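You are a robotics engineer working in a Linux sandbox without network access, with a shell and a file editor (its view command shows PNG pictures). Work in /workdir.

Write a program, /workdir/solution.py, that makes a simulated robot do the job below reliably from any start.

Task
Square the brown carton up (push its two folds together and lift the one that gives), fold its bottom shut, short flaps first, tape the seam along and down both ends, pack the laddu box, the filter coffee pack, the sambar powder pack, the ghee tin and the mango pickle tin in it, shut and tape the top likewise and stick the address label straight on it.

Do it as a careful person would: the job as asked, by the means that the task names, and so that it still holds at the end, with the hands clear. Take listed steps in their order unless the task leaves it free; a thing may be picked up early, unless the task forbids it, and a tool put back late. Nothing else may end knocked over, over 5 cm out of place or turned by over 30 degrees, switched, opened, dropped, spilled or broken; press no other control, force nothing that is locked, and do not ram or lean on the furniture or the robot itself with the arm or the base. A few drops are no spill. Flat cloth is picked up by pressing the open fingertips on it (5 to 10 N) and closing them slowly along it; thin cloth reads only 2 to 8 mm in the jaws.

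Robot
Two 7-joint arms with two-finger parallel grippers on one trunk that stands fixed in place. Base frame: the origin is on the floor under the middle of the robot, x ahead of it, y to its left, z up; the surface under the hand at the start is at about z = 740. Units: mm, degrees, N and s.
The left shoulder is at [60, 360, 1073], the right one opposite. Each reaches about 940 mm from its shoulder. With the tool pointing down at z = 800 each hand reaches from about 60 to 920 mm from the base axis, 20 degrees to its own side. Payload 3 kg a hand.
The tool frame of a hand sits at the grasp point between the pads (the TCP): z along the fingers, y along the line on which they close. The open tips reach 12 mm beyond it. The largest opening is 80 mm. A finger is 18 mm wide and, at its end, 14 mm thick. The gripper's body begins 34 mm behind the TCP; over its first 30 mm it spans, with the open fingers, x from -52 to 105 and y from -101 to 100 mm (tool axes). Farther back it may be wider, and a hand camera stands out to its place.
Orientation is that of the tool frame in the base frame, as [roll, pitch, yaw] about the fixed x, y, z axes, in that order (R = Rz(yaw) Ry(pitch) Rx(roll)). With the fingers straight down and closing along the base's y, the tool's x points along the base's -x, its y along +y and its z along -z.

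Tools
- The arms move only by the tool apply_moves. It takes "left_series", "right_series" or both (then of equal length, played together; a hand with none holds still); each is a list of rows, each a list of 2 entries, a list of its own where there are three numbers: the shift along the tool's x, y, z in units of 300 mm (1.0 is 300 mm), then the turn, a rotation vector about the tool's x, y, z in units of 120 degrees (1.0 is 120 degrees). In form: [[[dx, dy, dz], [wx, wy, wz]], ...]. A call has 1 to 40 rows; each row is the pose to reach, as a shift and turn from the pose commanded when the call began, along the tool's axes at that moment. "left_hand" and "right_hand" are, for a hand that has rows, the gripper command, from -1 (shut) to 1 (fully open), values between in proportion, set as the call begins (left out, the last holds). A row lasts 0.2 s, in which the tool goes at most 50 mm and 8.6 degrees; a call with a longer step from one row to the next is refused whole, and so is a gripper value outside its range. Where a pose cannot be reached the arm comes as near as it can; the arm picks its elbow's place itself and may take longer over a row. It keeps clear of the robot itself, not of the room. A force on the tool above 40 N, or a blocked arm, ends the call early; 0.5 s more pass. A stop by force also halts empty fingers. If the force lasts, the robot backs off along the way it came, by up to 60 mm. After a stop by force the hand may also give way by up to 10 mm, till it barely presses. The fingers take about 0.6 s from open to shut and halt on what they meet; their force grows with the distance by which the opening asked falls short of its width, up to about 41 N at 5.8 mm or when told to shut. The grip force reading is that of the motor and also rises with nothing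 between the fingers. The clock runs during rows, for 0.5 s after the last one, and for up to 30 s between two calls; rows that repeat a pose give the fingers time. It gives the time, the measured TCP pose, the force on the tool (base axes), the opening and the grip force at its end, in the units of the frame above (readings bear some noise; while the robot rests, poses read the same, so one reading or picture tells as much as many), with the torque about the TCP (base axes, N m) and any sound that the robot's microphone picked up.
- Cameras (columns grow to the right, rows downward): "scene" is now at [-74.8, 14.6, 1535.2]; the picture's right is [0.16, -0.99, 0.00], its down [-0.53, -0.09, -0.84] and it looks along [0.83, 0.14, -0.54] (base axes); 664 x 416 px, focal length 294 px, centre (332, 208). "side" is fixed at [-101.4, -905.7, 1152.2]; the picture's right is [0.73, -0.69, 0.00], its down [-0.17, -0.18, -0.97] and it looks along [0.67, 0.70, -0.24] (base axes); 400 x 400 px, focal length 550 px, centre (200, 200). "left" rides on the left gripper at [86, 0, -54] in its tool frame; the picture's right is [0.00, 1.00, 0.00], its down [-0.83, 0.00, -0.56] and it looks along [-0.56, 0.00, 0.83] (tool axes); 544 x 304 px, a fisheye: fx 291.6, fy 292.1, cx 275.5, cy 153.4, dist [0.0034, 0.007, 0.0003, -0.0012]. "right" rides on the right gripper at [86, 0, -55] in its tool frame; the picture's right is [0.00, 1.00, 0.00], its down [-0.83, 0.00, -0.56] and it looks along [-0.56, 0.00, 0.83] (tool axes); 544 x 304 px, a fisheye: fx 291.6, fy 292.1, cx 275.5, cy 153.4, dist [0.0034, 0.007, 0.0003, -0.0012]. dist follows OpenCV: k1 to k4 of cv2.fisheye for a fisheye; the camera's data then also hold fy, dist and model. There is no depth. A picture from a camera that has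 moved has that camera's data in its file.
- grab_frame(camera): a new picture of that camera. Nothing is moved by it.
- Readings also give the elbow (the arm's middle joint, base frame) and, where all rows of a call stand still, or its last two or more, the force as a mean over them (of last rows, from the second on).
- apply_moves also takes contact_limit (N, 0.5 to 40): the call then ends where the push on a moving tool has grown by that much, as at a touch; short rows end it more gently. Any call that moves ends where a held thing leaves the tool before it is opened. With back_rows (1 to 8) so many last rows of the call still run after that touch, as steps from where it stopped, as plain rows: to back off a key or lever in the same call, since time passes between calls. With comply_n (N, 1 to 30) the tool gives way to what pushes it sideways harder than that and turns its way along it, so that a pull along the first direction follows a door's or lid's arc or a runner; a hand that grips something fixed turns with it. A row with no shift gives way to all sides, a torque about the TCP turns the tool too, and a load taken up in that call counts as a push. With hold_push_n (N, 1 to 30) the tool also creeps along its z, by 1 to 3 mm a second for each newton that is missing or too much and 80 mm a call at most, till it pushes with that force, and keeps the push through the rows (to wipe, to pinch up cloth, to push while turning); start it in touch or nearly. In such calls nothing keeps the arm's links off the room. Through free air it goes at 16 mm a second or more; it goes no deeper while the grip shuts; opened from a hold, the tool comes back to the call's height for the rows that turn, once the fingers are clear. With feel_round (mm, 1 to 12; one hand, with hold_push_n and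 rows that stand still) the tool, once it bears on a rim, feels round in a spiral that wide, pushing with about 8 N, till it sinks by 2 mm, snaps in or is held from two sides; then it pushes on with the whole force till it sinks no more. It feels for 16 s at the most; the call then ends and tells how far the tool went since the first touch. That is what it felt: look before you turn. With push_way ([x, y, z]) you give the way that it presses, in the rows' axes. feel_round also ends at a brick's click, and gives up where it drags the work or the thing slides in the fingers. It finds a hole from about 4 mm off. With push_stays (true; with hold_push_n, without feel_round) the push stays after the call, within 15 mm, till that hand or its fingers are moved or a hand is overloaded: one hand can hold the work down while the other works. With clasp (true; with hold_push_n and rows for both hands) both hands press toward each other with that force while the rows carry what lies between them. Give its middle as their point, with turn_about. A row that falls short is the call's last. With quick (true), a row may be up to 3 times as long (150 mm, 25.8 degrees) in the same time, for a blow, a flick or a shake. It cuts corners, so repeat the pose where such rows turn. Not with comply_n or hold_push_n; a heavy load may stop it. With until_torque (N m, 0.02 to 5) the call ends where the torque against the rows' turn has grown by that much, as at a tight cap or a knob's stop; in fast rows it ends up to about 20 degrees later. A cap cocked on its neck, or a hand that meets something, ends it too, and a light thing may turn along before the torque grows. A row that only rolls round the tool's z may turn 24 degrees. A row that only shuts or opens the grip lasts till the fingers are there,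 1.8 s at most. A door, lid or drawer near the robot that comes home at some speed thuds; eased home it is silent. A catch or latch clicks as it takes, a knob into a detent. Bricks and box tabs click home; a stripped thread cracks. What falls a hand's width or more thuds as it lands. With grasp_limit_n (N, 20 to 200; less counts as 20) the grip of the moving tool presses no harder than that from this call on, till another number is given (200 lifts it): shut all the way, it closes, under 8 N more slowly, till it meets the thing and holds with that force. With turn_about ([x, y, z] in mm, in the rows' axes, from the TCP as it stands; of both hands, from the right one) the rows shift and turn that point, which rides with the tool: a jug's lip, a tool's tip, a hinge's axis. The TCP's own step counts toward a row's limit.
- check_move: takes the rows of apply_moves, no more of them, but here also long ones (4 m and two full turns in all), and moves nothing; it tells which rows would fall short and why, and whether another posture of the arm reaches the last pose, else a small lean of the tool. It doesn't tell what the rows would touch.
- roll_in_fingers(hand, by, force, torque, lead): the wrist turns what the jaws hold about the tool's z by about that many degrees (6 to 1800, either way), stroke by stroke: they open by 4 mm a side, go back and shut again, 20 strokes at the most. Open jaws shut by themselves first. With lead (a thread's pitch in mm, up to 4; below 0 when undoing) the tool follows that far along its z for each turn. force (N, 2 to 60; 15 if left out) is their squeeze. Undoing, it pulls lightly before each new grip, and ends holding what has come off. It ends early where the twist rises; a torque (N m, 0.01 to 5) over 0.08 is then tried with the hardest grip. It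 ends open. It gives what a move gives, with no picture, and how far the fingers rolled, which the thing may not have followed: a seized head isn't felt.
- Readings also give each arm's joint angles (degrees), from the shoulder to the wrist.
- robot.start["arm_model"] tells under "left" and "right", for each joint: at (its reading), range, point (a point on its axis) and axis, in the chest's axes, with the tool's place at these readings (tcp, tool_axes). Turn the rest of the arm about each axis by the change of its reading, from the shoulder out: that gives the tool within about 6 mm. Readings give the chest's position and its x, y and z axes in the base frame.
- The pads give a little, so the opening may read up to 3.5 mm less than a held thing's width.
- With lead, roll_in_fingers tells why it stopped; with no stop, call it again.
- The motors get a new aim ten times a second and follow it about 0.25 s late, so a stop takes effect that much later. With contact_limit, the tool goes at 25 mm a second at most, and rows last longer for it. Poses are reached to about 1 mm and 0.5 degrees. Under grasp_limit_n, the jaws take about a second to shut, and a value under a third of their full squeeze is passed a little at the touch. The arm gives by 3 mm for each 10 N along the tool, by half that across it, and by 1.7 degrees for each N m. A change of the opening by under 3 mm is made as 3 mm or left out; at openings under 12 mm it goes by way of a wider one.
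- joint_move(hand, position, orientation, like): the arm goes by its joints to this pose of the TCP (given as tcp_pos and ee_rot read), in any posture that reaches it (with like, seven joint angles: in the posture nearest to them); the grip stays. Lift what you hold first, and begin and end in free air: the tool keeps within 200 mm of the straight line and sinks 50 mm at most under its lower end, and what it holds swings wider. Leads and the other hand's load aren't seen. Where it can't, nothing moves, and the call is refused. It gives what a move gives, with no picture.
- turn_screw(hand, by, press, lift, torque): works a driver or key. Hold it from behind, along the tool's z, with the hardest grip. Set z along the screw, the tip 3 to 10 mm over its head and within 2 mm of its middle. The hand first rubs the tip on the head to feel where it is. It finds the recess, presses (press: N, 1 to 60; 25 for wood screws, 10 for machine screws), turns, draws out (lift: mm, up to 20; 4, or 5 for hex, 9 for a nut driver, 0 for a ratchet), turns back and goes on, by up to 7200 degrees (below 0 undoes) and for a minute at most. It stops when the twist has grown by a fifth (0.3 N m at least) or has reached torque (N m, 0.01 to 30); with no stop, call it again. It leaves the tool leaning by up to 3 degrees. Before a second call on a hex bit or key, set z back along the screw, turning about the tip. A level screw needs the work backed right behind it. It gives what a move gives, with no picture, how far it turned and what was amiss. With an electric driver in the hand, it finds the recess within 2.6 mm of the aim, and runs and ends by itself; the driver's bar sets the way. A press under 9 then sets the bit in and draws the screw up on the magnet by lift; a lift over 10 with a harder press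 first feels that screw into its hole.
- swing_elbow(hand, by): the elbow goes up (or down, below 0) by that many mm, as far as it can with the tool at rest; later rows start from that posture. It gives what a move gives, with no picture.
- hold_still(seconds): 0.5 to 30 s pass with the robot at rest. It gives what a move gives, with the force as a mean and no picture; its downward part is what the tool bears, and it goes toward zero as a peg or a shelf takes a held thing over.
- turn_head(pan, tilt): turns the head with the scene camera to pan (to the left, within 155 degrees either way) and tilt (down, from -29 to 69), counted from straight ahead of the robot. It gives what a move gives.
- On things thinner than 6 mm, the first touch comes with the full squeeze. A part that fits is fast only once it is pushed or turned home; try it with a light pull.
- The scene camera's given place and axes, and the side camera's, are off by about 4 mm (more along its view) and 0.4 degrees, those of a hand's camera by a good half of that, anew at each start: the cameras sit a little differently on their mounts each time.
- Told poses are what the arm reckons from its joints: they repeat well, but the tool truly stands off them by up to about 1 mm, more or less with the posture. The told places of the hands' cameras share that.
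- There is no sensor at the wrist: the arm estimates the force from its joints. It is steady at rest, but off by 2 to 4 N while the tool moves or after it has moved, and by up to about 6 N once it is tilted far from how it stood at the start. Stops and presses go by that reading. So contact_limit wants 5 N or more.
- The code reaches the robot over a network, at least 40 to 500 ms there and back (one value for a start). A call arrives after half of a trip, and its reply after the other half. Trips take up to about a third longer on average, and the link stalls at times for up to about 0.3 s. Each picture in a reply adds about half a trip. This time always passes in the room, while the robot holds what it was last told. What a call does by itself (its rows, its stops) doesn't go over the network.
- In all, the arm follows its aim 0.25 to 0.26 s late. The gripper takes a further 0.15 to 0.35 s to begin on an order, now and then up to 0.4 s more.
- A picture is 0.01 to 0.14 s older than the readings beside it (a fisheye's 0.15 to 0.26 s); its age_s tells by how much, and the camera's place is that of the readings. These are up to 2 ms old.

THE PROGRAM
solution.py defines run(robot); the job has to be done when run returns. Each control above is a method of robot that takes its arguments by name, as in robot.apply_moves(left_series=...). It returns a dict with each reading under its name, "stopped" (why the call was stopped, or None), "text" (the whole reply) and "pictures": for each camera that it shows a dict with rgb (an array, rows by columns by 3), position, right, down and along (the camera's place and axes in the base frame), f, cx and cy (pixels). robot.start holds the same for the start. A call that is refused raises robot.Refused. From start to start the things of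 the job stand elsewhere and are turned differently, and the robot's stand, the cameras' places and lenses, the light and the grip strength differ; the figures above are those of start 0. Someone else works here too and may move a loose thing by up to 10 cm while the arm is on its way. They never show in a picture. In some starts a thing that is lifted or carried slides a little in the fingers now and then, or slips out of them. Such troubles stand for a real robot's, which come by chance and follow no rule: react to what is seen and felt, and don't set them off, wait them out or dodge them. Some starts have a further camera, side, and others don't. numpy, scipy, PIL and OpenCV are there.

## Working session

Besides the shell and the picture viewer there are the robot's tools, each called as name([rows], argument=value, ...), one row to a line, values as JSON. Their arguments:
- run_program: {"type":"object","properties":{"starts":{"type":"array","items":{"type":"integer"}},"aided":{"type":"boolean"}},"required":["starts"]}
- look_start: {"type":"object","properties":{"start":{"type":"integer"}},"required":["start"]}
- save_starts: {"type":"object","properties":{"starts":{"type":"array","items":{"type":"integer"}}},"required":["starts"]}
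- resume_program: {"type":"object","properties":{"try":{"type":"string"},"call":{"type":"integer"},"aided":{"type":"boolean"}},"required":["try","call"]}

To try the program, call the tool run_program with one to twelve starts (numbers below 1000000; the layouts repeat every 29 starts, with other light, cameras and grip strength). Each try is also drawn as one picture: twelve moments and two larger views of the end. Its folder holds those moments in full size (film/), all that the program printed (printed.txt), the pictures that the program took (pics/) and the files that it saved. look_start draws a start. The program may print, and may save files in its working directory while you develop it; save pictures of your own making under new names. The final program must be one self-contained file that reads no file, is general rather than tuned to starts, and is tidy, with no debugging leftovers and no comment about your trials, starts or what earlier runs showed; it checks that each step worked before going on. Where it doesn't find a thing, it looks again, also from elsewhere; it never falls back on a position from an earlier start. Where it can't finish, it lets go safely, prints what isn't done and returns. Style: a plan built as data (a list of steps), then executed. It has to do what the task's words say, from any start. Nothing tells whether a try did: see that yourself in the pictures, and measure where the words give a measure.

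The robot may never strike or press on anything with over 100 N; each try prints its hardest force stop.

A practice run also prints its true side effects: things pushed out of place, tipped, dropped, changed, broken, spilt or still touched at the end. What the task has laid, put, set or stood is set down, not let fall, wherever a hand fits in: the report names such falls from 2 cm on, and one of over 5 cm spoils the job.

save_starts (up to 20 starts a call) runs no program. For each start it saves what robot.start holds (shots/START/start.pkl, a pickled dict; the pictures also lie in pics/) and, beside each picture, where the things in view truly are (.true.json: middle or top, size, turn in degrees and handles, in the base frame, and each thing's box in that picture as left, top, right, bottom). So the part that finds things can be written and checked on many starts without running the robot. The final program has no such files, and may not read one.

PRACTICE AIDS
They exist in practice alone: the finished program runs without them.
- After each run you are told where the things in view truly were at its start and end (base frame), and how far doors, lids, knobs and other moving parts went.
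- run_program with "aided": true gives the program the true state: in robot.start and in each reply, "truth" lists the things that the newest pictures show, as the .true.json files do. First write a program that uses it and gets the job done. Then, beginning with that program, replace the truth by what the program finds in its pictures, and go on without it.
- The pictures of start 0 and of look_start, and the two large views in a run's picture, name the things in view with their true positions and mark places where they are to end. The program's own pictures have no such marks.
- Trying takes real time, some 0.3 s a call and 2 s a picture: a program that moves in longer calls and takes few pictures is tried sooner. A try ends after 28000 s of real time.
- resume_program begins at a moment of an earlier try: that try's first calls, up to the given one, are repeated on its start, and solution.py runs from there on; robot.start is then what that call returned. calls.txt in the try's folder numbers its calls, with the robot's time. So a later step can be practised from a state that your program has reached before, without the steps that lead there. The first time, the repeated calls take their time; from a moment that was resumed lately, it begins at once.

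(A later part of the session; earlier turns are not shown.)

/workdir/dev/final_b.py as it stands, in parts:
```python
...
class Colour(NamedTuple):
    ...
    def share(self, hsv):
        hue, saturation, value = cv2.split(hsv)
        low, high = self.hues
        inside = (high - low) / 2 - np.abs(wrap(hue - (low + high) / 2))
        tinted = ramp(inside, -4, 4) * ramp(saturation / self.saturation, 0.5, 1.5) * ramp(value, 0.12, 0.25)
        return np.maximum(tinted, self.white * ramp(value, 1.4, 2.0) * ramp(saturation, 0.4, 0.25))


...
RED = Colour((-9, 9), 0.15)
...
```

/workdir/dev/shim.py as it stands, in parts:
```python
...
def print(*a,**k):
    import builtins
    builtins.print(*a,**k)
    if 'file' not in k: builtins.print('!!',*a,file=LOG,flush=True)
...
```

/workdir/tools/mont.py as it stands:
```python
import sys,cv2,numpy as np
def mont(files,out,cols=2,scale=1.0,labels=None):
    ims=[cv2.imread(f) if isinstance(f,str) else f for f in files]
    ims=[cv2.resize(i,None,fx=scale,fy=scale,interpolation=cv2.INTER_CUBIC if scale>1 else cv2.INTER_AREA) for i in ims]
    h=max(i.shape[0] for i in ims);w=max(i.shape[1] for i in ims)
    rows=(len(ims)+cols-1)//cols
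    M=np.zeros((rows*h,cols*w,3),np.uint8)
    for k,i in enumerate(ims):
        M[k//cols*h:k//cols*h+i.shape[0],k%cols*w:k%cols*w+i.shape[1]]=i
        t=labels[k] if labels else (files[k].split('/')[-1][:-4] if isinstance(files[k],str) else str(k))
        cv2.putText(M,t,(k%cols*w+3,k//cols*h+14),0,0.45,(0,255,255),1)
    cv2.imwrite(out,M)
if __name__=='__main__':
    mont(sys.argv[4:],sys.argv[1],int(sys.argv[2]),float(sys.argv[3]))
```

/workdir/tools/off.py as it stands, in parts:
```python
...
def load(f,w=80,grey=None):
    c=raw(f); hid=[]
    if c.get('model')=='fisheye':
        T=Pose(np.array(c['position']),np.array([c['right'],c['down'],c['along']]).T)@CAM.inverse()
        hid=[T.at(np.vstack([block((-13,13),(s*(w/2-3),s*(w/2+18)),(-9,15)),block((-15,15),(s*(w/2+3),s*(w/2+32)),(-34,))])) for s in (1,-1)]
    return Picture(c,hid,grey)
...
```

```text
truly, parts that move: brown carton front bottom flap turns from 90 (shut) to 0 (open) degrees: 0 at the start, 0 to 90.3 on the way, 90 at the end; brown carton back bottom flap turns from 90 (shut) to 0 (open) degrees: 0 at the start, 0 to 90.3 on the way, 90 at the end; brown carton left bottom flap turns from 90 (shut) to 0 (open) degrees: 0 at the start, 0 to 141 on the way, 89.7 at the end; brown carton back wall turns from 90 (shut) to 0 (open) degrees: 178 at the start, 45 to 178 on the way, 90.5 at the end; brown carton left wall turns from 90 (shut) to 0 (open) degrees: 2 at the start, 2 to 135 on the way, 89.5 at the end; brown carton front top flap turns from 90 (shut) to 0 (open) degrees: 0 at the start, -100.9 to 90 on the way, 90 at the end; brown carton left top flap turns from 90 (shut) to 0 (open) degrees: 0 at the start, -103.1 to 102.3 on the way, 89.7 at the end; brown carton back top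 flap turns from 90 (shut) to 0 (open) degrees: 0 at the start, -100.2 to 90 on the way, 90 at the end
Trouble in 'pack the ghee tin': the fingers do not get round the ghee tin
Trouble in 'tape the top': the tape gun has slid in the fingers
The carton is packed, taped and labelled.

start 2033: the program ran to its end; ended at 888 s after 388 calls; force stops 0; side effects: none; picture: runs/139_start2033/film.png
truly, at the start (base frame, mm): brown carton middle [735.0, -113.0, 742.0], turned -123.0 degrees; laddu box middle [655.0, 303.0, 757.0], turned 23.0 degrees; brown carton inside top [698.0, -88.0, 818.0], turned -123.0 degrees; filter coffee pack middle [652.0, 180.0, 758.0], turned -22.0 degrees; sambar powder pack middle [797.0, 273.0, 755.0], turned -3.0 degrees; ghee tin middle [795.0, 98.0, 760.0], turned -91.0 degrees; mango pickle tin middle [866.0, 195.0, 760.0], turned -87.0 degrees; address label middle [897.0, -261.0, 815.0], turned -88.0 degrees; brown carton back bottom flap middle [579.0, -190.0, 751.0], turned to 0.0 degrees (shut 90.0, open 0.0); brown carton right bottom flap middle [563.0, -221.0, 744.0], turned to -0.0 degrees (shut 90.0, open 0.0); brown carton back wall middle [653.0, -238.0, 751.0], turned to 178.0 degrees (shut 90.0, open 0.0); brown carton front bottom flap middle [661.0, -64.0, 742.0], turned to 0.0 degrees (shut 90.0, open 0.0); brown carton left bottom flap middle [683.0, -37.0, 748.0], turned to 0.0 degrees (shut 90.0, open 0.0); brown carton back top flap middle [727.0, -287.0, 751.0], turned to 0.0 degrees (shut 90.0, open 0.0); brown carton left wall middle [754.0, -83.0, 748.0], turned to 2.0 degrees (shut 90.0, open 0.0); brown carton front top flap middle [809.0, -161.0, 742.0], turned to 0.0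 degrees (shut 90.0, open 0.0)
truly, at the end (base frame, mm): brown carton middle [756.0, -81.0, 792.0], turned -94.0 degrees; laddu box middle [686.0, -123.0, 765.0], turned -2.0 degrees; brown carton inside top [679.0, -76.0, 748.0], turned -94.0 degrees; filter coffee pack middle [685.0, -37.0, 765.0], turned -4.0 degrees; sambar powder pack middle [688.0, -37.0, 798.0], turned -3.0 degrees; ghee tin middle [652.0, -115.0, 802.0], turned -79.0 degrees; mango pickle tin middle [710.0, -119.0, 802.0], turned -84.0 degrees; address label middle [645.0, -73.0, 845.0], turned -4.0 degrees; brown carton left top flap middle [684.0, -3.0, 839.0], turned to 89.9 degrees (shut 90.0, open 0.0); brown carton back top flap middle [640.0, -75.0, 843.0], turned to 90.2 degrees (shut 90.0, open 0.0); brown carton right top flap middle [674.0, -150.0, 839.0], turned to 89.9 degrees (shut 90.0, open 0.0); brown carton left wall middle [686.0, 35.0, 792.0], turned to 89.4 degrees (shut 90.0, open 0.0); brown carton front top flap middle [718.0, -78.0, 843.0], turned to 90.2 degrees (shut 90.0, open 0.0); brown carton right wall middle [672.0, -188.0, 792.0], turned to 89.4 degrees (shut 90.0, open 0.0); brown carton back wall middle [602.0, -72.0, 792.0], turned to 90.6 degrees (shut 90.0, open 0.0); brown carton left bottom flap middle [684.0, -3.0, 745.0], turned to 89.7 degrees (shut 90.0, open 0.0)
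truly, parts that move: brown carton back bottom flap turns from 90 (shut) to 0 (open) degrees: 0 at the start, 0 to 90.3 on the way, 90 at the end; brown carton right bottom flap turns from 90 (shut) to 0 (open) degrees: -0 at the start, -0.1 to 138.7 on the way, 89.7 at the end; brown carton back wall turns from 90 (shut) to 0 (open) degrees: 178 at the start, 45 to 178 on the way, 90.6 at the end; brown carton front bottom flap turns from 90 (shut) to 0 (open) degrees: 0 at the start, 0 to 90.3 on the way, 90 at the end; brown carton left bottom flap turns from 90 (shut) to 0 (open) degrees: 0 at the start, 0 to 136.9 on the way, 89.7 at the end; brown carton back top flap turns from 90 (shut) to 0 (open) degrees: 0 at the start, -100.7 to 90.3 on the way, 90.2 at the end; brown carton left wall turns from 90 (shut) to 0 (open) degrees: 2 at the start, 2 to 135 on the way, 89.4 at the end; brown carton front top flap turns from 90 (shut) to 0 (open) degrees: 0 at the start, -101.1 to 90.3 on the way, 90.2 at the end
The carton is packed, taped and labelled.

start 2034: the program ran to its end; ended at 1069 s after 459 calls; force stops 0; side effects: none; picture: runs/139_start2034/film.png
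truly, at the start (base frame, mm): brown carton middle [671.0, -129.0, 742.0], turned -88.0 degrees; laddu box middle [702.0, 211.0, 757.0], turned -15.0 degrees; brown carton inside top [627.0, -130.0, 818.0], turned -88.0 degrees; filter coffee pack middle [702.0, 62.0, 758.0], turned 18.0 degrees; sambar powder pack middle [828.0, 226.0, 755.0], turned -6.0 degrees; ghee tin middle [804.0, 50.0, 760.0], turned -96.0 degrees; mango pickle tin middle [881.0, 113.0, 760.0], turned -80.0 degrees; address label middle [963.0, -311.0, 815.0], turned -118.0 degrees; brown carton back bottom flap middle [587.0, -281.0, 751.0], turned to 0.0 degrees (shut 90.0, open 0.0); brown carton right bottom flap middle [593.0, -316.0, 744.0], turned to -0.0 degrees (shut 90.0, open 0.0); brown carton back wall middle [676.0, -278.0, 751.0], turned to 178.0 degrees (shut 90.0, open 0.0); brown carton front bottom flap middle [582.0, -132.0, 742.0], turned to 0.0 degrees (shut 90.0, open 0.0); brown carton right wall middle [677.0, -314.0, 744.0], turned to 2.0 degrees (shut 90.0, open 0.0); brown carton left bottom flap middle [585.0, -96.0, 748.0], turned to 0.0 degrees (shut 90.0, open 0.0); brown carton left wall middle [670.0, -94.0, 748.0], turned to 2.0 degrees (shut 90.0, open 0.0); brown carton back top flap middle [765.0, -275.0, 751.0], turned to 0.0 degrees (shut 90.0, open 0.0)
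truly, at the end (base frame, mm): brown carton middle [761.0, 64.0, 792.0], turned -94.0 degrees; laddu box middle [690.0, 21.0, 765.0], turned -3.0 degrees; brown carton inside top [685.0, 70.0, 748.0], turned -94.0 degrees; filter coffee pack middle [694.0, 108.0, 765.0], turned -3.0 degrees; sambar powder pack middle [694.0, 106.0, 798.0], turned -4.0 degrees; ghee tin middle [659.0, 28.0, 802.0], turned -83.0 degrees; mango pickle tin middle [715.0, 24.0, 802.0], turned -72.0 degrees; address label middle [649.0, 72.0, 845.0], turned -4.0 degrees; brown carton back top flap middle [646.0, 68.0, 843.0], turned to 90.0 degrees (shut 90.0, open 0.0); brown carton left top flap middle [691.0, 141.0, 839.0], turned to 89.7 degrees (shut 90.0, open 0.0); brown carton front top flap middle [723.0, 67.0, 843.0], turned to 90.0 degrees (shut 90.0, open 0.0); brown carton right top flap middle [678.0, -6.0, 839.0], turned to 89.7 degrees (shut 90.0, open 0.0); brown carton back wall middle [608.0, 71.0, 792.0], turned to 91.7 degrees (shut 90.0, open 0.0); brown carton left wall middle [692.0, 179.0, 792.0], turned to 88.3 degrees (shut 90.0, open 0.0); brown carton right wall middle [676.0, -44.0, 792.0], turned to 88.3 degrees (shut 90.0, open 0.0); brown carton left bottom flap middle [691.0, 141.0, 745.0], turned to 89.7 degrees (shut 90.0, open 0.0)
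truly, parts that move: brown carton back bottom flap turns from 90 (shut) to 0 (open) degrees: 0 at the start, 0 to 90.3 on the way, 90 at the end; brown carton right bottom flap turns from 90 (shut) to 0 (open) degrees: -0 at the start, -0.1 to 143.4 on the way, 89.7 at the end; brown carton back wall turns from 90 (shut) to 0 (open) degrees: 178 at the start, 45 to 178 on the way, 91.7 at the end; brown carton front bottom flap turns from 90 (shut) to 0 (open) degrees: 0 at the start, 0 to 90.3 on the way, 90 at the end; brown carton right wall turns from 90 (shut) to 0 (open) degrees: 2 at the start, 2 to 135 on the way, 88.3 at the end; brown carton left bottom flap turns from 90 (shut) to 0 (open) degrees: 0 at the start, 0 to 130.1 on the way, 89.7 at the end; brown carton left wall turns from 90 (shut) to 0 (open) degrees: 2 at the start, 2 to 135 on the way, 88.3 at the end; brown carton back top flap turns from 90 (shut) to 0 (open) degrees: 0 at the start, -100.5 to 90 on the way, 90 at the end
Trouble in 'clear the work area': the filter coffee pack is not square in the jaws
The carton is packed, taped and labelled.

start 2035: the program ran to its end; ended at 927 s after 418 calls; force stops 0; side effects: none; picture: runs/139_start2035/film.png
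truly, at the start (base frame, mm): brown carton middle [678.0, -94.0, 742.0], turned -96.0 degrees; laddu box middle [629.0, 221.0, 757.0], turned -1.0 degrees; brown carton inside top [634.0, -89.0, 818.0], turned -96.0 degrees; filter coffee pack middle [651.0, 107.0, 758.0], turned 5.0 degrees; sambar powder pack middle [868.0, 180.0, 755.0], turned 28.0 degrees; ghee tin middle [756.0, 130.0, 760.0], turned -103.0 degrees; mango pickle tin middle [889.0, 64.0, 760.0], turned -63.0 degrees; address label middle [914.0, -191.0, 815.0], turned -107.0 degrees; brown carton back bottom flap middle [575.0, -234.0, 751.0], turned to 0.0 degrees (shut 90.0, open 0.0); brown carton front bottom flap middle [590.0, -85.0, 742.0], turned to 0.0 degrees (shut 90.0, open 0.0); brown carton back wall middle [663.0, -243.0, 751.0], turned to 178.0 degrees (shut 90.0, open 0.0); brown carton left bottom flap middle [597.0, -50.0, 748.0], turned to 0.0 degrees (shut 90.0, open 0.0); brown carton left wall middle [681.0, -59.0, 748.0], turned to 2.0 degrees (shut 90.0, open 0.0); brown carton back top flap middle [751.0, -252.0, 751.0], turned to 0.0 degrees (shut 90.0, open 0.0); brown carton front top flap middle [766.0, -103.0, 742.0], turned to 0.0 degrees (shut 90.0, open 0.0); brown carton left top flap middle [766.0, -67.0, 748.0], turned to 0.0 degrees (shut 90.0, open 0.0)
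truly, at the end (base frame, mm): brown carton middle [772.0, 77.0, 792.0], turned -97.0 degrees; laddu box middle [699.0, 38.0, 765.0], turned -6.0 degrees; filter coffee pack middle [710.0, 123.0, 765.0], turned -6.0 degrees; sambar powder pack middle [710.0, 120.0, 798.0], turned -6.0 degrees; ghee tin middle [669.0, 46.0, 802.0], turned -98.0 degrees; mango pickle tin middle [728.0, 38.0, 802.0], turned -53.0 degrees; address label middle [667.0, 76.0, 845.0], turned -7.0 degrees; brown carton back top flap middle [656.0, 85.0, 843.0], turned to 90.0 degrees (shut 90.0, open 0.0); brown carton left top flap middle [705.0, 157.0, 839.0], turned to 89.7 degrees (shut 90.0, open 0.0); brown carton front top flap middle [734.0, 82.0, 843.0], turned to 90.0 degrees (shut 90.0, open 0.0); brown carton right top flap middle [685.0, 11.0, 839.0], turned to 89.7 degrees (shut 90.0, open 0.0); brown carton back wall middle [618.0, 90.0, 792.0], turned to 92.1 degrees (shut 90.0, open 0.0); brown carton left wall middle [708.0, 195.0, 792.0], turned to 87.9 degrees (shut 90.0, open 0.0); brown carton right wall middle [682.0, -27.0, 792.0], turned to 87.9 degrees (shut 90.0, open 0.0); brown carton back bottom flap middle [656.0, 85.0, 742.0], turned to 90.0 degrees (shut 90.0, open 0.0); brown carton left bottom flap middle [705.0, 157.0, 745.0], turned to 89.7 degrees (shut 90.0, open 0.0)
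truly, parts that move: brown carton back bottom flap turns from 90 (shut) to 0 (open) degrees: 0 at the start, -0.2 to 90.3 on the way, 90 at the end; brown carton front bottom flap turns from 90 (shut) to 0 (open) degrees: 0 at the start, 0 to 90.3 on the way, 90 at the end; brown carton back wall turns from 90 (shut) to 0 (open) degrees: 178 at the start, 45 to 178 on the way, 92.1 at the end; brown carton left bottom flap turns from 90 (shut) to 0 (open) degrees: 0 at the start, 0 to 132 on the way, 89.7 at the end; brown carton left wall turns from 90 (shut) to 0 (open) degrees: 2 at the start, 2 to 135 on the way, 87.9 at the end; brown carton back top flap turns from 90 (shut) to 0 (open) degrees: 0 at the start, -100.5 to 90 on the way, 90 at the end; brown carton front top flap turns from 90 (shut) to 0 (open) degrees: 0 at the start, -101.3 to 90 on the way, 90 at the end; brown carton left top flap turns from 90 (shut) to 0 (open) degrees: 0 at the start, -103 to 101 on the way, 89.7 at the end
The carton is packed, taped and labelled.

start 2036: the program ran to its end; ended at 1450 s after 555 calls; force stops 0; side effects: none; picture: runs/139_start2036/film.png
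truly, at the start (base frame, mm): brown carton middle [699.0, -58.0, 742.0], turned -105.0 degrees; laddu box middle [612.0, 271.0, 757.0], turned 4.0 degrees; brown carton inside top [656.0, -46.0, 818.0], turned -105.0 degrees; filter coffee pack middle [630.0, 131.0, 758.0], turned 6.0 degrees; sambar powder pack middle [757.0, 293.0, 755.0], turned -29.0 degrees; ghee tin middle [782.0, 161.0, 760.0], turned -59.0 degrees; mango pickle tin middle [879.0, 143.0, 760.0], turned -126.0 degrees; address label middle [959.0, -299.0, 815.0], turned -104.0 degrees; brown carton back bottom flap middle [574.0, -179.0, 751.0], turned to 0.0 degrees (shut 90.0, open 0.0); brown carton back wall middle [659.0, -203.0, 751.0], turned to 178.0 degrees (shut 90.0, open 0.0); brown carton right bottom flap middle [568.0, -214.0, 744.0], turned to -0.0 degrees (shut 90.0, open 0.0); brown carton back top flap middle [745.0, -226.0, 751.0], turned to 0.0 degrees (shut 90.0, open 0.0); brown carton front bottom flap middle [613.0, -34.0, 742.0], turned to 0.0 degrees (shut 90.0, open 0.0); brown carton left bottom flap middle [627.0, -2.0, 748.0], turned to 0.0 degrees (shut 90.0, open 0.0); brown carton left wall middle [708.0, -24.0, 748.0], turned to 2.0 degrees (shut 90.0, open 0.0); brown carton front top flap middle [785.0, -82.0, 742.0], turned to 0.0 degrees (shut 90.0, open 0.0)
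truly, at the end (base frame, mm): brown carton middle [755.0, -35.0, 792.0], turned -93.0 degrees; laddu box middle [683.0, -75.0, 765.0], turned -2.0 degrees; brown carton inside top [678.0, -30.0, 748.0], turned -93.0 degrees; filter coffee pack middle [685.0, 9.0, 765.0], turned -3.0 degrees; sambar powder pack middle [680.0, 17.0, 798.0], turned 2.0 degrees; ghee tin middle [649.0, -68.0, 802.0], turned -51.0 degrees; mango pickle tin middle [708.0, -71.0, 802.0], turned -118.0 degrees; address label middle [643.0, -18.0, 845.0], turned -3.0 degrees; brown carton left top flap middle [683.0, 43.0, 839.0], turned to 89.9 degrees (shut 90.0, open 0.0); brown carton back top flap middle [640.0, -30.0, 843.0], turned to 90.2 degrees (shut 90.0, open 0.0); brown carton front top flap middle [717.0, -32.0, 843.0], turned to 90.2 degrees (shut 90.0, open 0.0); brown carton left wall middle [684.0, 81.0, 792.0], turned to 89.3 degrees (shut 90.0, open 0.0); brown carton back wall middle [601.0, -27.0, 792.0], turned to 90.7 degrees (shut 90.0, open 0.0); brown carton right top flap middle [674.0, -105.0, 839.0], turned to 89.9 degrees (shut 90.0, open 0.0); brown carton right wall middle [672.0, -143.0, 792.0], turned to 89.3 degrees (shut 90.0, open 0.0); brown carton left bottom flap middle [683.0, 43.0, 745.0], turned to 89.7 degrees (shut 90.0, open 0.0)
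truly, parts that move: brown carton back bottom flap turns from 90 (shut) to 0 (open) degrees: 0 at the start, 0 to 90.3 on the way, 90 at the end; brown carton back wall turns from 90 (shut) to 0 (open) degrees: 178 at the start, 45 to 178 on the way, 90.7 at the end; brown carton right bottom flap turns from 90 (shut) to 0 (open) degrees: -0 at the start, -0 to 137.1 on the way, 89.7 at the end; brown carton back top flap turns from 90 (shut) to 0 (open) degrees: 0 at the start, -100.2 to 90.3 on the way, 90.2 at the end; brown carton front bottom flap turns from 90 (shut) to 0 (open) degrees: 0 at the start, 0 to 90.3 on the way, 90 at the end; brown carton left bottom flap turns from 90 (shut) to 0 (open) degrees: 0 at the start, 0 to 137.6 on the way, 89.7 at the end; brown carton left wall turns from 90 (shut) to 0 (open) degrees: 2 at the start, 2 to 135 on the way, 89.3 at the end; brown carton front top flap turns from 90 (shut) to 0 (open) degrees: 0 at the start, -101.5 to 90.3 on the way, 90.2 at the end
Trouble in 'tape the bottom': the arm stopped: stopped in row 38 (right hand): the held thing left the tool; the commanded pose is now the measured one
Trouble in 'tape the top': the arm stopped: stopped in row 27 (right hand): the held thing left the tool; the commanded pose is now the measured one
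Trouble in 'tape the top': the arm stopped: stopped in row 10 (right hand): the held thing left the tool; the commanded pose is now the measured one
The carton is packed, taped and labelled.

start 2037: the program ran to its end; ended at 1081 s after 458 calls; force stops 0; side effects: none; picture: runs/139_start2037/film.png
truly, at the start (base frame, mm): brown carton middle [690.0, -77.0, 742.0], turned -105.0 degrees; laddu box middle [640.0, 273.0, 757.0], turned 21.0 degrees; brown carton inside top [647.0, -66.0, 818.0], turned -105.0 degrees; filter coffee pack middle [645.0, 107.0, 758.0], turned 4.0 degrees; sambar powder pack middle [819.0, 269.0, 755.0], turned -13.0 degrees; ghee tin middle [747.0, 169.0, 760.0], turned -93.0 degrees; mango pickle tin middle [841.0, 146.0, 760.0], turned -59.0 degrees; address label middle [897.0, -246.0, 815.0], turned -94.0 degrees; brown carton back wall middle [651.0, -222.0, 751.0], turned to 178.0 degrees (shut 90.0, open 0.0); brown carton right bottom flap middle [560.0, -234.0, 744.0], turned to -0.0 degrees (shut 90.0, open 0.0); brown carton back bottom flap middle [565.0, -199.0, 751.0], turned to 0.0 degrees (shut 90.0, open 0.0); brown carton back top flap middle [737.0, -245.0, 751.0], turned to 0.0 degrees (shut 90.0, open 0.0); brown carton front bottom flap middle [605.0, -54.0, 742.0], turned to 0.0 degrees (shut 90.0, open 0.0); brown carton front top flap middle [776.0, -101.0, 742.0], turned to 0.0 degrees (shut 90.0, open 0.0); red tape gun middle [832.0, -422.0, 769.0], turned 4.0 degrees; brown carton left wall middle [700.0, -43.0, 748.0], turned to 2.0 degrees (shut 90.0, open 0.0)
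truly, at the end (base frame, mm): brown carton middle [765.0, -49.0, 792.0], turned -94.0 degrees; laddu box middle [692.0, -90.0, 765.0], turned -3.0 degrees; brown carton inside top [689.0, -43.0, 748.0], turned -94.0 degrees; filter coffee pack middle [700.0, -2.0, 765.0], turned -4.0 degrees; sambar powder pack middle [698.0, -6.0, 798.0], turned -4.0 degrees; ghee tin middle [663.0, -84.0, 802.0], turned -82.0 degrees; mango pickle tin middle [721.0, -86.0, 802.0], turned -53.0 degrees; address label middle [656.0, -52.0, 845.0], turned -4.0 degrees; brown carton left top flap middle [695.0, 29.0, 839.0], turned to 89.7 degrees (shut 90.0, open 0.0); brown carton back top flap middle [650.0, -42.0, 843.0], turned to 90.1 degrees (shut 90.0, open 0.0); brown carton left wall middle [697.0, 67.0, 792.0], turned to 89.0 degrees (shut 90.0, open 0.0); brown carton front top flap middle [727.0, -46.0, 843.0], turned to 90.0 degrees (shut 90.0, open 0.0); brown carton right top flap middle [682.0, -117.0, 839.0], turned to 89.7 degrees (shut 90.0, open 0.0); brown carton back wall middle [612.0, -39.0, 792.0], turned to 91.0 degrees (shut 90.0, open 0.0); brown carton right wall middle [680.0, -156.0, 792.0], turned to 89.0 degrees (shut 90.0, open 0.0); brown carton left bottom flap middle [695.0, 29.0, 745.0], turned to 89.7 degrees (shut 90.0, open 0.0)
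truly, parts that move: brown carton back wall turns from 90 (shut) to 0 (open) degrees: 178 at the start, 45 to 178 on the way, 91 at the end; brown carton right bottom flap turns from 90 (shut) to 0 (open) degrees: -0 at the start, -0.1 to 132.3 on the way, 89.7 at the end; brown carton back bottom flap turns from 90 (shut) to 0 (open) degrees: 0 at the start, 0 to 90.3 on the way, 90 at the end; brown carton back top flap turns from 90 (shut) to 0 (open) degrees: 0 at the start, -100.6 to 90.1 on the way, 90.1 at the end; brown carton front bottom flap turns from 90 (shut) to 0 (open) degrees: 0 at the start, 0 to 90.3 on the way, 90 at the end; brown carton front top flap turns from 90 (shut) to 0 (open) degrees: 0 at the start, -100.8 to 90.1 on the way, 90 at the end; brown carton left wall turns from 90 (shut) to 0 (open) degrees: 2 at the start, 2 to 135 on the way, 89 at the end; brown carton left bottom flap turns from 90 (shut) to 0 (open) degrees: 0 at the start, 0 to 141.3 on the way, 89.7 at the end
Trouble in 'pack the laddu box': the arm stopped: stopped in row 4 (left hand): the held thing left the tool; the commanded pose is now the measured one
Trouble in 'pack the ghee tin': the arm stopped: stopped in row 9 (left hand): the held thing left the tool; the commanded pose is now the measured one
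Trouble in 'tape the top': the arm stopped: stopped in row 10 (right hand): the held thing left the tool; the commanded pose is now the measured one
The carton is packed, taped and labelled.

start 2038: the program ran to its end; ended at 1075 s after 398 calls; force stops 0; side effects: none; picture: runs/139_start2038/film.png
truly, at the start (base frame, mm): brown carton middle [707.0, -99.0, 742.0], turned -108.0 degrees; laddu box middle [622.0, 257.0, 757.0], turned 33.0 degrees; brown carton inside top [664.0, -85.0, 818.0], turned -108.0 degrees; filter coffee pack middle [617.0, 112.0, 758.0], turned 15.0 degrees; sambar powder pack middle [824.0, 225.0, 755.0], turned 23.0 degrees; ghee tin middle [766.0, 112.0, 760.0], turned -89.0 degrees; mango pickle tin middle [852.0, 111.0, 760.0], turned -107.0 degrees; address label middle [944.0, -317.0, 815.0], turned -70.0 degrees; brown carton back bottom flap middle [576.0, -214.0, 751.0], turned to 0.0 degrees (shut 90.0, open 0.0); brown carton right bottom flap middle [569.0, -249.0, 744.0], turned to -0.0 degrees (shut 90.0, open 0.0); brown carton back wall middle [660.0, -241.0, 751.0], turned to 178.0 degrees (shut 90.0, open 0.0); brown carton front bottom flap middle [622.0, -71.0, 742.0], turned to 0.0 degrees (shut 90.0, open 0.0); brown carton left bottom flap middle [637.0, -39.0, 748.0], turned to 0.0 degrees (shut 90.0, open 0.0); brown carton back top flap middle [745.0, -269.0, 751.0], turned to 0.0 degrees (shut 90.0, open 0.0); brown carton left wall middle [717.0, -65.0, 748.0], turned to 2.0 degrees (shut 90.0, open 0.0); brown carton front top flap middle [791.0, -126.0, 742.0], turned to 0.0 degrees (shut 90.0, open 0.0)
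truly, at the end (base frame, mm): brown carton middle [744.0, -147.0, 792.0], turned -92.0 degrees; laddu box middle [670.0, -191.0, 765.0], turned 0.0 degrees; brown carton inside top [667.0, -145.0, 748.0], turned -92.0 degrees; filter coffee pack middle [671.0, -106.0, 765.0], turned -1.0 degrees; sambar powder pack middle [672.0, -108.0, 798.0], turned -2.0 degrees; ghee tin middle [638.0, -188.0, 802.0], turned -76.0 degrees; mango pickle tin middle [695.0, -189.0, 802.0], turned -97.0 degrees; address label middle [633.0, -143.0, 845.0], turned -2.0 degrees; brown carton right top flap middle [665.0, -219.0, 839.0], turned to 89.9 degrees (shut 90.0, open 0.0); brown carton back top flap middle [629.0, -145.0, 843.0], turned to 90.2 degrees (shut 90.0, open 0.0); brown carton right wall middle [664.0, -257.0, 792.0], turned to 89.2 degrees (shut 90.0, open 0.0); brown carton left top flap middle [670.0, -72.0, 839.0], turned to 89.9 degrees (shut 90.0, open 0.0); brown carton front top flap middle [706.0, -146.0, 843.0], turned to 90.2 degrees (shut 90.0, open 0.0); brown carton left wall middle [671.0, -34.0, 792.0], turned to 89.2 degrees (shut 90.0, open 0.0); brown carton back wall middle [591.0, -144.0, 792.0], turned to 90.8 degrees (shut 90.0, open 0.0); brown carton right bottom flap middle [665.0, -219.0, 745.0], turned to 89.7 degrees (shut 90.0, open 0.0)
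truly, parts that move: brown carton back bottom flap turns from 90 (shut) to 0 (open) degrees: 0 at the start, 0 to 90.3 on the way, 90 at the end; brown carton right bottom flap turns from 90 (shut) to 0 (open) degrees: -0 at the start, -0.1 to 136.4 on the way, 89.7 at the end; brown carton back wall turns from 90 (shut) to 0 (open) degrees: 178 at the start, 45 to 178 on the way, 90.8 at the end; brown carton front bottom flap turns from 90 (shut) to 0 (open) degrees: 0 at the start, 0 to 90.3 on the way, 90 at the end; brown carton left bottom flap turns from 90 (shut) to 0 (open) degrees: 0 at the start, 0 to 138.5 on the way, 89.7 at the end; brown carton back top flap turns from 90 (shut) to 0 (open) degrees: 0 at the start, -100.3 to 90.3 on the way, 90.2 at the end; brown carton left wall turns from 90 (shut) to 0 (open) degrees: 2 at the start, 2 to 135 on the way, 89.2 at the end; brown carton front top flap turns from 90 (shut) to 0 (open) degrees: 0 at the start, -101.7 to 90.3 on the way, 90.2 at the end
Trouble in 'pack the sambar powder pack': the fingers do not get round the sambar powder pack
The carton is packed, taped and labelled.

start 2039: the program ran to its end; ended at 969 s after 388 calls; force stops 0; side effects: none; picture: runs/139_start2039/film.png
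truly, at the start (base frame, mm): brown carton middle [744.0, -97.0, 742.0], turned -120.0 degrees; laddu box middle [657.0, 213.0, 757.0], turned -1.0 degrees; brown carton inside top [706.0, -75.0, 818.0], turned -120.0 degrees; filter coffee pack middle [613.0, 106.0, 758.0], turned -2.0 degrees; sambar powder pack middle [813.0, 245.0, 755.0], turned -13.0 degrees; ghee tin middle [715.0, 110.0, 760.0], turned -109.0 degrees; mango pickle tin middle [843.0, 130.0, 760.0], turned -78.0 degrees; address label middle [903.0, -304.0, 815.0], turned -82.0 degrees; brown carton back bottom flap middle [593.0, -182.0, 751.0], turned to 0.0 degrees (shut 90.0, open 0.0); brown carton right bottom flap middle [578.0, -215.0, 744.0], turned to -0.0 degrees (shut 90.0, open 0.0); brown carton back wall middle [670.0, -227.0, 751.0], turned to 178.0 degrees (shut 90.0, open 0.0); brown carton front bottom flap middle [667.0, -53.0, 742.0], turned to 0.0 degrees (shut 90.0, open 0.0); brown carton back top flap middle [747.0, -271.0, 751.0], turned to 0.0 degrees (shut 90.0, open 0.0); brown carton left bottom flap middle [688.0, -24.0, 748.0], turned to 0.0 degrees (shut 90.0, open 0.0); brown carton left wall middle [762.0, -66.0, 748.0], turned to 2.0 degrees (shut 90.0, open 0.0); brown carton front top flap middle [821.0, -141.0, 742.0], turned to 0.0 degrees (shut 90.0, open 0.0)
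truly, at the end (base frame, mm): brown carton middle [755.0, -142.0, 792.0], turned -92.0 degrees; laddu box middle [684.0, -183.0, 765.0], turned -1.0 degrees; brown carton inside top [678.0, -140.0, 748.0], turned -92.0 degrees; filter coffee pack middle [685.0, -98.0, 765.0], turned -2.0 degrees; sambar powder pack middle [685.0, -101.0, 798.0], turned -1.0 degrees; ghee tin middle [653.0, -180.0, 802.0], turned -94.0 degrees; mango pickle tin middle [709.0, -181.0, 802.0], turned -68.0 degrees; address label middle [645.0, -141.0, 845.0], turned -1.0 degrees; brown carton right top flap middle [676.0, -214.0, 839.0], turned to 89.7 degrees (shut 90.0, open 0.0); brown carton back top flap middle [640.0, -139.0, 843.0], turned to 90.0 degrees (shut 90.0, open 0.0); brown carton left top flap middle [681.0, -66.0, 839.0], turned to 89.7 degrees (shut 90.0, open 0.0); brown carton right wall middle [675.0, -252.0, 792.0], turned to 89.8 degrees (shut 90.0, open 0.0); brown carton front top flap middle [717.0, -141.0, 843.0], turned to 89.9 degrees (shut 90.0, open 0.0); brown carton left wall middle [682.0, -28.0, 792.0], turned to 89.8 degrees (shut 90.0, open 0.0); brown carton back wall middle [602.0, -138.0, 792.0], turned to 90.2 degrees (shut 90.0, open 0.0)
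truly, parts that move: brown carton back bottom flap turns from 90 (shut) to 0 (open) degrees: 0 at the start, 0 to 90.3 on the way, 90 at the end; brown carton right bottom flap turns from 90 (shut) to 0 (open) degrees: -0 at the start, -0.1 to 135.6 on the way, 89.7 at the end; brown carton back wall turns from 90 (shut) to 0 (open) degrees: 178 at the start, 45 to 178 on the way, 90.2 at the end; brown carton front bottom flap turns from 90 (shut) to 0 (open) degrees: 0 at the start, 0 to 90.3 on the way, 90 at the end; brown carton back top flap turns from 90 (shut) to 0 (open) degrees: 0 at the start, -100.8 to 90 on the way, 90 at the end; brown carton left bottom flap turns from 90 (shut) to 0 (open) degrees: 0 at the start, 0 to 139.7 on the way, 89.7 at the end; brown carton left wall turns from 90 (shut) to 0 (open) degrees: 2 at the start, 2 to 135 on the way, 89.8 at the end; brown carton front top flap turns from 90 (shut) to 0 (open) degrees: 0 at the start, -100.9 to 89.9 on the way, 89.9 at the end
The carton is packed, taped and labelled.

start 2040: the program ran to its end; ended at 961 s after 380 calls; force stops 0; side effects: none; picture: runs/139_start2040/film.png
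truly, at the start (base frame, mm): brown carton middle [719.0, -102.0, 742.0], turned -111.0 degrees; laddu box middle [612.0, 207.0, 757.0], turned 2.0 degrees; brown carton inside top [677.0, -87.0, 818.0], turned -111.0 degrees; filter coffee pack middle [662.0, 105.0, 758.0], turned -3.0 degrees; sambar powder pack middle [751.0, 248.0, 755.0], turned 13.0 degrees; ghee tin middle [760.0, 122.0, 760.0], turned -94.0 degrees; mango pickle tin middle [834.0, 119.0, 760.0], turned -91.0 degrees; address label middle [914.0, -266.0, 815.0], turned -106.0 degrees; brown carton back bottom flap middle [583.0, -211.0, 751.0], turned to 0.0 degrees (shut 90.0, open 0.0); brown carton right bottom flap middle [574.0, -245.0, 744.0], turned to -0.0 degrees (shut 90.0, open 0.0); brown carton back wall middle [666.0, -243.0, 751.0], turned to 178.0 degrees (shut 90.0, open 0.0); brown carton front bottom flap middle [636.0, -71.0, 742.0], turned to 0.0 degrees (shut 90.0, open 0.0); brown carton back top flap middle [749.0, -274.0, 751.0], turned to 0.0 degrees (shut 90.0, open 0.0); brown carton left bottom flap middle [652.0, -39.0, 748.0], turned to 0.0 degrees (shut 90.0, open 0.0); brown carton left wall middle [731.0, -69.0, 748.0], turned to 2.0 degrees (shut 90.0, open 0.0)
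truly, at the end (base frame, mm): brown carton middle [763.0, 3.0, 792.0], turned -96.0 degrees; laddu box middle [690.0, -36.0, 765.0], turned -5.0 degrees; brown carton inside top [686.0, 11.0, 748.0], turned -96.0 degrees; filter coffee pack middle [696.0, 50.0, 765.0], turned -5.0 degrees; sambar powder pack middle [695.0, 47.0, 798.0], turned -5.0 degrees; ghee tin middle [658.0, -28.0, 802.0], turned -85.0 degrees; mango pickle tin middle [716.0, -36.0, 802.0], turned -83.0 degrees; address label middle [652.0, 6.0, 845.0], turned -6.0 degrees; brown carton left top flap middle [695.0, 82.0, 839.0], turned to 89.7 degrees (shut 90.0, open 0.0); brown carton back top flap middle [647.0, 11.0, 843.0], turned to 90.0 degrees (shut 90.0, open 0.0); brown carton front top flap middle [725.0, 7.0, 843.0], turned to 90.0 degrees (shut 90.0, open 0.0); brown carton left wall middle [697.0, 120.0, 792.0], turned to 88.2 degrees (shut 90.0, open 0.0); brown carton right top flap middle [677.0, -64.0, 839.0], turned to 89.7 degrees (shut 90.0, open 0.0); brown carton back wall middle [609.0, 15.0, 792.0], turned to 91.8 degrees (shut 90.0, open 0.0); brown carton left bottom flap middle [695.0, 82.0, 745.0], turned to 89.7 degrees (shut 90.0, open 0.0); brown carton back bottom flap middle [647.0, 11.0, 742.0], turned to 90.0 degrees (shut 90.0, open 0.0)
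truly, parts that move: brown carton back bottom flap turns from 90 (shut) to 0 (open) degrees: 0 at the start, 0 to 90.3 on the way, 90 at the end; brown carton right bottom flap turns from 90 (shut) to 0 (open) degrees: -0 at the start, -0.1 to 142.7 on the way, 89.7 at the end; brown carton back wall turns from 90 (shut) to 0 (open) degrees: 178 at the start, 45 to 178 on the way, 91.8 at the end; brown carton front bottom flap turns from 90 (shut) to 0 (open) degrees: 0 at the start, 0 to 90.3 on the way, 90 at the end; brown carton back top flap turns from 90 (shut) to 0 (open) degrees: 0 at the start, -100.7 to 90 on the way, 90 at the end; brown carton left bottom flap turns from 90 (shut) to 0 (open) degrees: 0 at the start, 0 to 130.9 on the way, 89.7 at the end; brown carton left wall turns from 90 (shut) to 0 (open) degrees: 2 at the start, 2 to 135 on the way, 88.2 at the end; brown carton left top flap turns from 90 (shut) to 0 (open) degrees: 0 at the start, -102.7 to 100.4 on the way, 89.7 at the end
The carton is packed, taped and labelled.

start 2041: the program ran to its end; ended at 449 s after 189 calls; force stops 7, the hardest at 44 N; side effects: none; picture: runs/139_start2041/film.png
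truly, at the start (base frame, mm): brown carton middle [711.0, -82.0, 742.0], turned -100.0 degrees; laddu box middle [632.0, 244.0, 757.0], turned -22.0 degrees; brown carton inside top [667.0, -75.0, 818.0], turned -100.0 degrees; filter coffee pack middle [650.0, 126.0, 758.0], turned 24.0 degrees; sambar powder pack middle [850.0, 185.0, 755.0], turned -13.0 degrees; ghee tin middle [764.0, 86.0, 760.0], turned -91.0 degrees; mango pickle tin middle [842.0, 85.0, 760.0], turned -111.0 degrees; address label middle [929.0, -324.0, 815.0], turned -76.0 degrees; brown carton back bottom flap middle [598.0, -215.0, 751.0], turned to 0.0 degrees (shut 90.0, open 0.0); brown carton right bottom flap middle [596.0, -250.0, 744.0], turned to -0.0 degrees (shut 90.0, open 0.0); brown carton back wall middle [686.0, -230.0, 751.0], turned to 178.0 degrees (shut 90.0, open 0.0); brown carton right wall middle [680.0, -265.0, 744.0], turned to 2.0 degrees (shut 90.0, open 0.0); brown carton front bottom flap middle [624.0, -67.0, 742.0], turned to 0.0 degrees (shut 90.0, open 0.0); brown carton left bottom flap middle [634.0, -33.0, 748.0], turned to 0.0 degrees (shut 90.0, open 0.0); brown carton back top flap middle [773.0, -245.0, 751.0], turned to 0.0 degrees (shut 90.0, open 0.0); brown carton right top flap middle [763.0, -279.0, 744.0], turned to -0.0 degrees (shut 90.0, open 0.0)
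truly, at the end (base frame, mm): brown carton middle [575.0, 65.0, 866.0], turned -90.0 degrees; laddu box middle [633.0, 260.0, 757.0], turned -8.0 degrees; brown carton inside top [652.0, 64.0, 911.0], turned -90.0 degrees; filter coffee pack middle [652.0, 201.0, 758.0], turned -1.0 degrees; sambar powder pack middle [850.0, 185.0, 755.0], turned -13.0 degrees; ghee tin middle [769.0, 94.0, 760.0], turned -96.0 degrees; mango pickle tin middle [842.0, 85.0, 760.0], turned -111.0 degrees; address label middle [929.0, -324.0, 815.0], turned -76.0 degrees; brown carton front bottom flap middle [614.0, 65.0, 917.0], turned to 90.0 degrees (shut 90.0, open 0.0); brown carton left bottom flap middle [652.0, 137.0, 913.0], turned to 89.7 degrees (shut 90.0, open 0.0); brown carton back bottom flap middle [691.0, 62.0, 917.0], turned to 89.9 degrees (shut 90.0, open 0.0); brown carton right bottom flap middle [652.0, -10.0, 913.0], turned to 89.7 degrees (shut 90.0, open 0.0); brown carton left wall middle [653.0, 175.0, 866.0], turned to 89.1 degrees (shut 90.0, open 0.0); brown carton back wall middle [729.0, 62.0, 866.0], turned to 90.9 degrees (shut 90.0, open 0.0); brown carton right wall middle [652.0, -49.0, 866.0], turned to 89.1 degrees (shut 90.0, open 0.0); brown carton left top flap middle [653.0, 174.0, 782.0], turned to 1.4 degrees (shut 90.0, open 0.0)
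truly, parts that move: brown carton back bottom flap turns from 90 (shut) to 0 (open) degrees: 0 at the start, 0 to 90.3 on the way, 89.9 at the end; brown carton right bottom flap turns from 90 (shut) to 0 (open) degrees: -0 at the start, -0.1 to 138 on the way, 89.7 at the end; brown carton back wall turns from 90 (shut) to 0 (open) degrees: 178 at the start, 45 to 178 on the way, 90.9 at the end; brown carton right wall turns from 90 (shut) to 0 (open) degrees: 2 at the start, 2 to 135 on the way, 89.1 at the end; brown carton front bottom flap turns from 90 (shut) to 0 (open) degrees: 0 at the start, 0 to 90.3 on the way, 90 at the end; brown carton left bottom flap turns from 90 (shut) to 0 (open) degrees: 0 at the start, 0 to 138.7 on the way, 89.7 at the end; brown carton back top flap turns from 90 (shut) to 0 (open) degrees: 0 at the start, -0.6 to 2.8 on the way, -0.6 at the end; brown carton right top flap turns from 90 (shut) to 0 (open) degrees: -0 at the start, -0 to -0 on the way, 0 at the end
Trouble in 'tape the bottom': the arm stopped: stopped in row 28 (right hand): the force on the tool passed its limit at 44 N (the readings are from after the stop); the commanded pose is now the measured one
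Trouble in 'tape the bottom': the arm stopped: stopped in row 21 (left hand): the force on the tool passed its limit at 40 N (the readings are from after the stop); the commanded pose is now the measured one
Trouble in 'tape the bottom': the arm stopped: stopped in row 21 (left hand): the force on the tool passed its limit at 40 N (the readings are from after the stop); the commanded pose is now the measured one
Trouble in 'tape the bottom': the arm stopped: stopped in row 21 (left hand): the force on the tool passed its limit at 40 N (the readings are from after the stop); the commanded pose is now the measured one
Trouble in 'tape the bottom': the arm stopped: stopped in row 21 (left hand): the force on the tool passed its limit at 40 N (the readings are from after the stop); the commanded pose is now the measured one
Trouble in 'tape the bottom': the arm stopped: stopped in row 21 (left hand): the force on the tool passed its limit at 40 N (the readings are from after the stop); the commanded pose is now the measured one
Not done: tape the bottom; turn the carton upright; spread the top flaps; pack the laddu box; pack the filter coffee pack; pack the sambar powder pack; pack the ghee tin; pack the mango pickle tin; draw the carton to the left; fold the top shut; tape the top; stick the label on; press the label down
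```

```bash
cd /workdir; R=runs/139_start2041; sed -n 75,190p $R/calls.txt | awk '{printf "%s %s %s|", $1,$2,substr($4,1,1)}'; echo; ls $R/pics/*.png | xargs -n1 basename | sed 's/.png//' | tail -32 | tr '\n' ' '; ls $R/film
```

```text
75 163.0 a|76 166.3 a|77 168.4 a|78 169.9 a|79 172.6 a|80 178.3 a|81 179.6 a|82 179.8 g|83 180.8 a|84 181.1 g|85 183.8 a|86 184.0 g|87 186.5 a|88 188.4 a|89 190.9 a|90 193.2 a|91 193.3 g|92 194.5 a|93 200.6 a|94 206.7 a|95 206.8 g|96 209.2 a|97 211.3 a|98 212.7 a|99 215.0 a|100 217.1 a|101 218.8 a|102 221.3 a|103 223.4 a|104 225.1 a|105 228.0 a|106 230.1 a|107 235.2 a|108 237.3 a|109 243.6 a|110 252.3 a|111 255.0 a|112 261.5 a|113 263.3 a|114 264.8 a|115 265.7 a|116 267.6 a|117 268.5 a|118 271.0 a|119 271.1 g|120 279.9 a|121 282.0 a|122 283.3 a|123 285.2 a|124 287.8 a|125 291.4 j|126 294.3 j|127 296.2 a|128 296.4 g|129 296.8 g|130 299.9 a|131 300.1 g|132 300.3 g|133 305.6 a|134 307.9 a|135 309.9 a|136 313.0 a|137 314.7 a|138 316.0 a|139 319.1 a|140 323.2 j|141 327.7 j|142 330.6 a|143 330.7 g|144 331.0 g|145 336.2 a|146 337.9 a|147 339.2 a|148 342.3 a|149 344.8 a|150 346.1 a|151 349.1 a|152 353.1 j|153 357.7 j|154 360.6 a|155 360.7 g|156 361.0 g|157 366.2 a|158 367.9 a|159 369.9 a|160 373.0 a|161 375.7 a|162 377.0 a|163 380.1 a|164 384.1 j|165 388.7 j|166 391.6 a|167 391.8 g|168 392.1 g|169 397.2 a|170 400.3 a|171 401.6 a|172 404.7 a|173 407.3 a|174 408.6 a|175 411.8 a|176 415.9 j|177 420.4 j|178 422.5 a|179 422.6 g|180 422.9 g|181 428.1 a|182 430.0 a|183 431.3 a|184 434.3 a|185 436.0 a|186 437.3 a|187 440.4 a|188 444.4 j|189 448.9 j|
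012_right 015_left 016_right 024_left 025_right 042_left 043_right 046_left 047_right 064_left 065_right 067_left 068_right 081_right 108_right 110_right 112_right 118_right 123_right 152_right 163_left 164_right 166_left 167_right 180_left 181_right 193_left 194_right 207_left 208_right 220_left 221_right 00_0s.png
01_23s.png
02_51s.png
03_76s.png
04_99s.png
05_127s.png
06_151s.png
07_188s.png
08_235s.png
09_296s.png
10_368s.png
11_449s.png
```

View /workdir/runs/139_start2041/film.png

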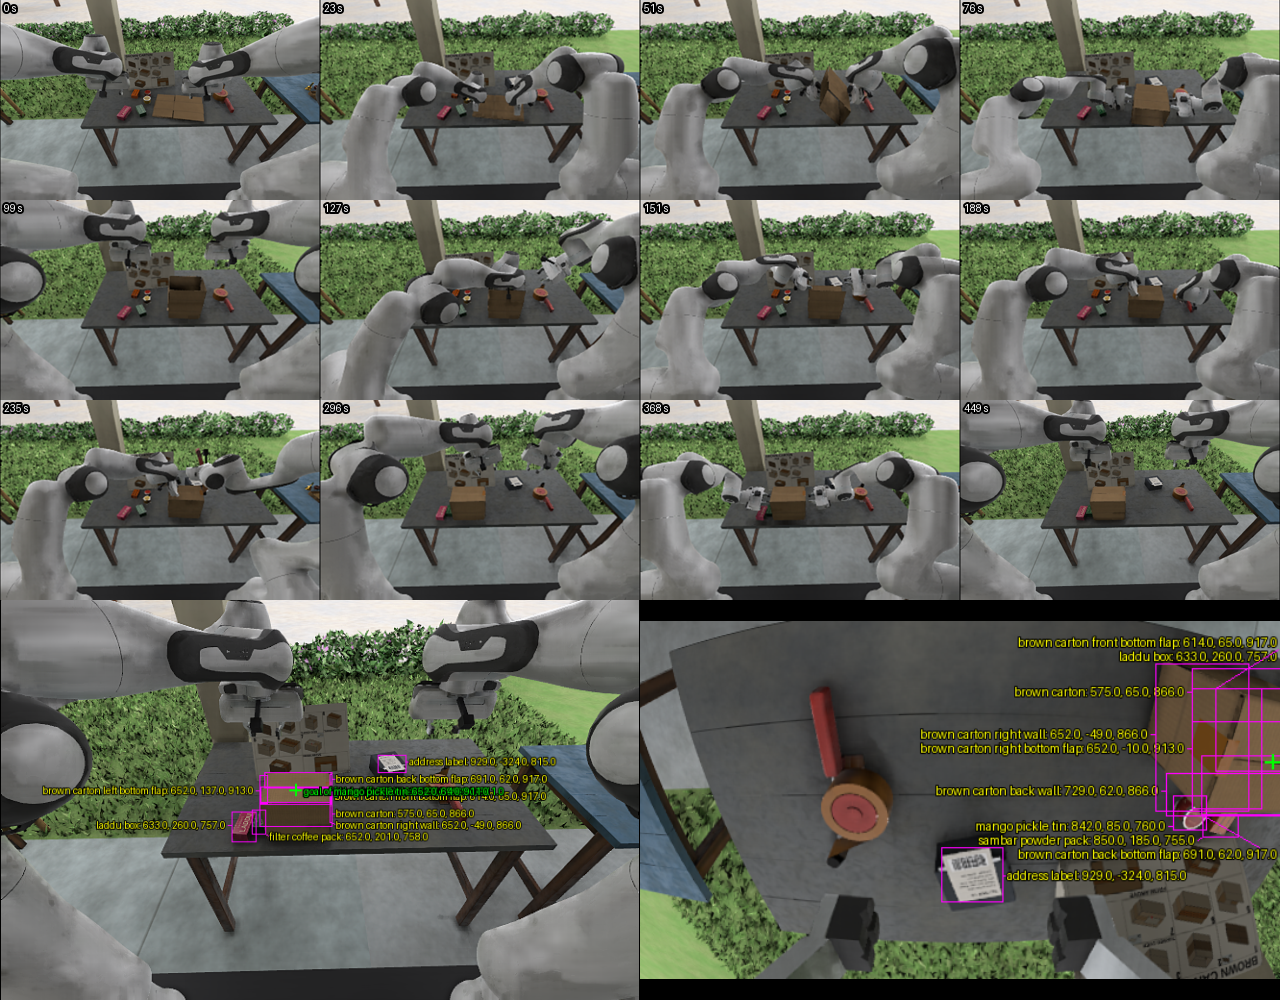

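```bash
cd /workdir; P=runs/139_start2041/pics; python3 tools/mont.py v/a.png 3 0.8 $P/118_right.png $P/123_right.png $P/152_right.png $P/166_left.png $P/167_right.png $(ls runs/137_start207/p4[23]*_right.png | tail -1); python3 - <<'E'
exec(open('/workdir/tools/off.py').read())
for n in (118,123,152):
    im=cv2.imread(f'/workdir/runs/139_start2041/pics/{n}_right.png')[:,:,::-1].astype(np.float32)/255
    pic=load(f'/workdir/runs/139_start2041/pics/{n}_right')
    print(n,RED.share(cv2.cvtColor(pic.rgb[:20],cv2.COLOR_RGB2HSV)).mean())
E
```

```text
118 0.5556171
123 0.33222285
152 0.21869971
```

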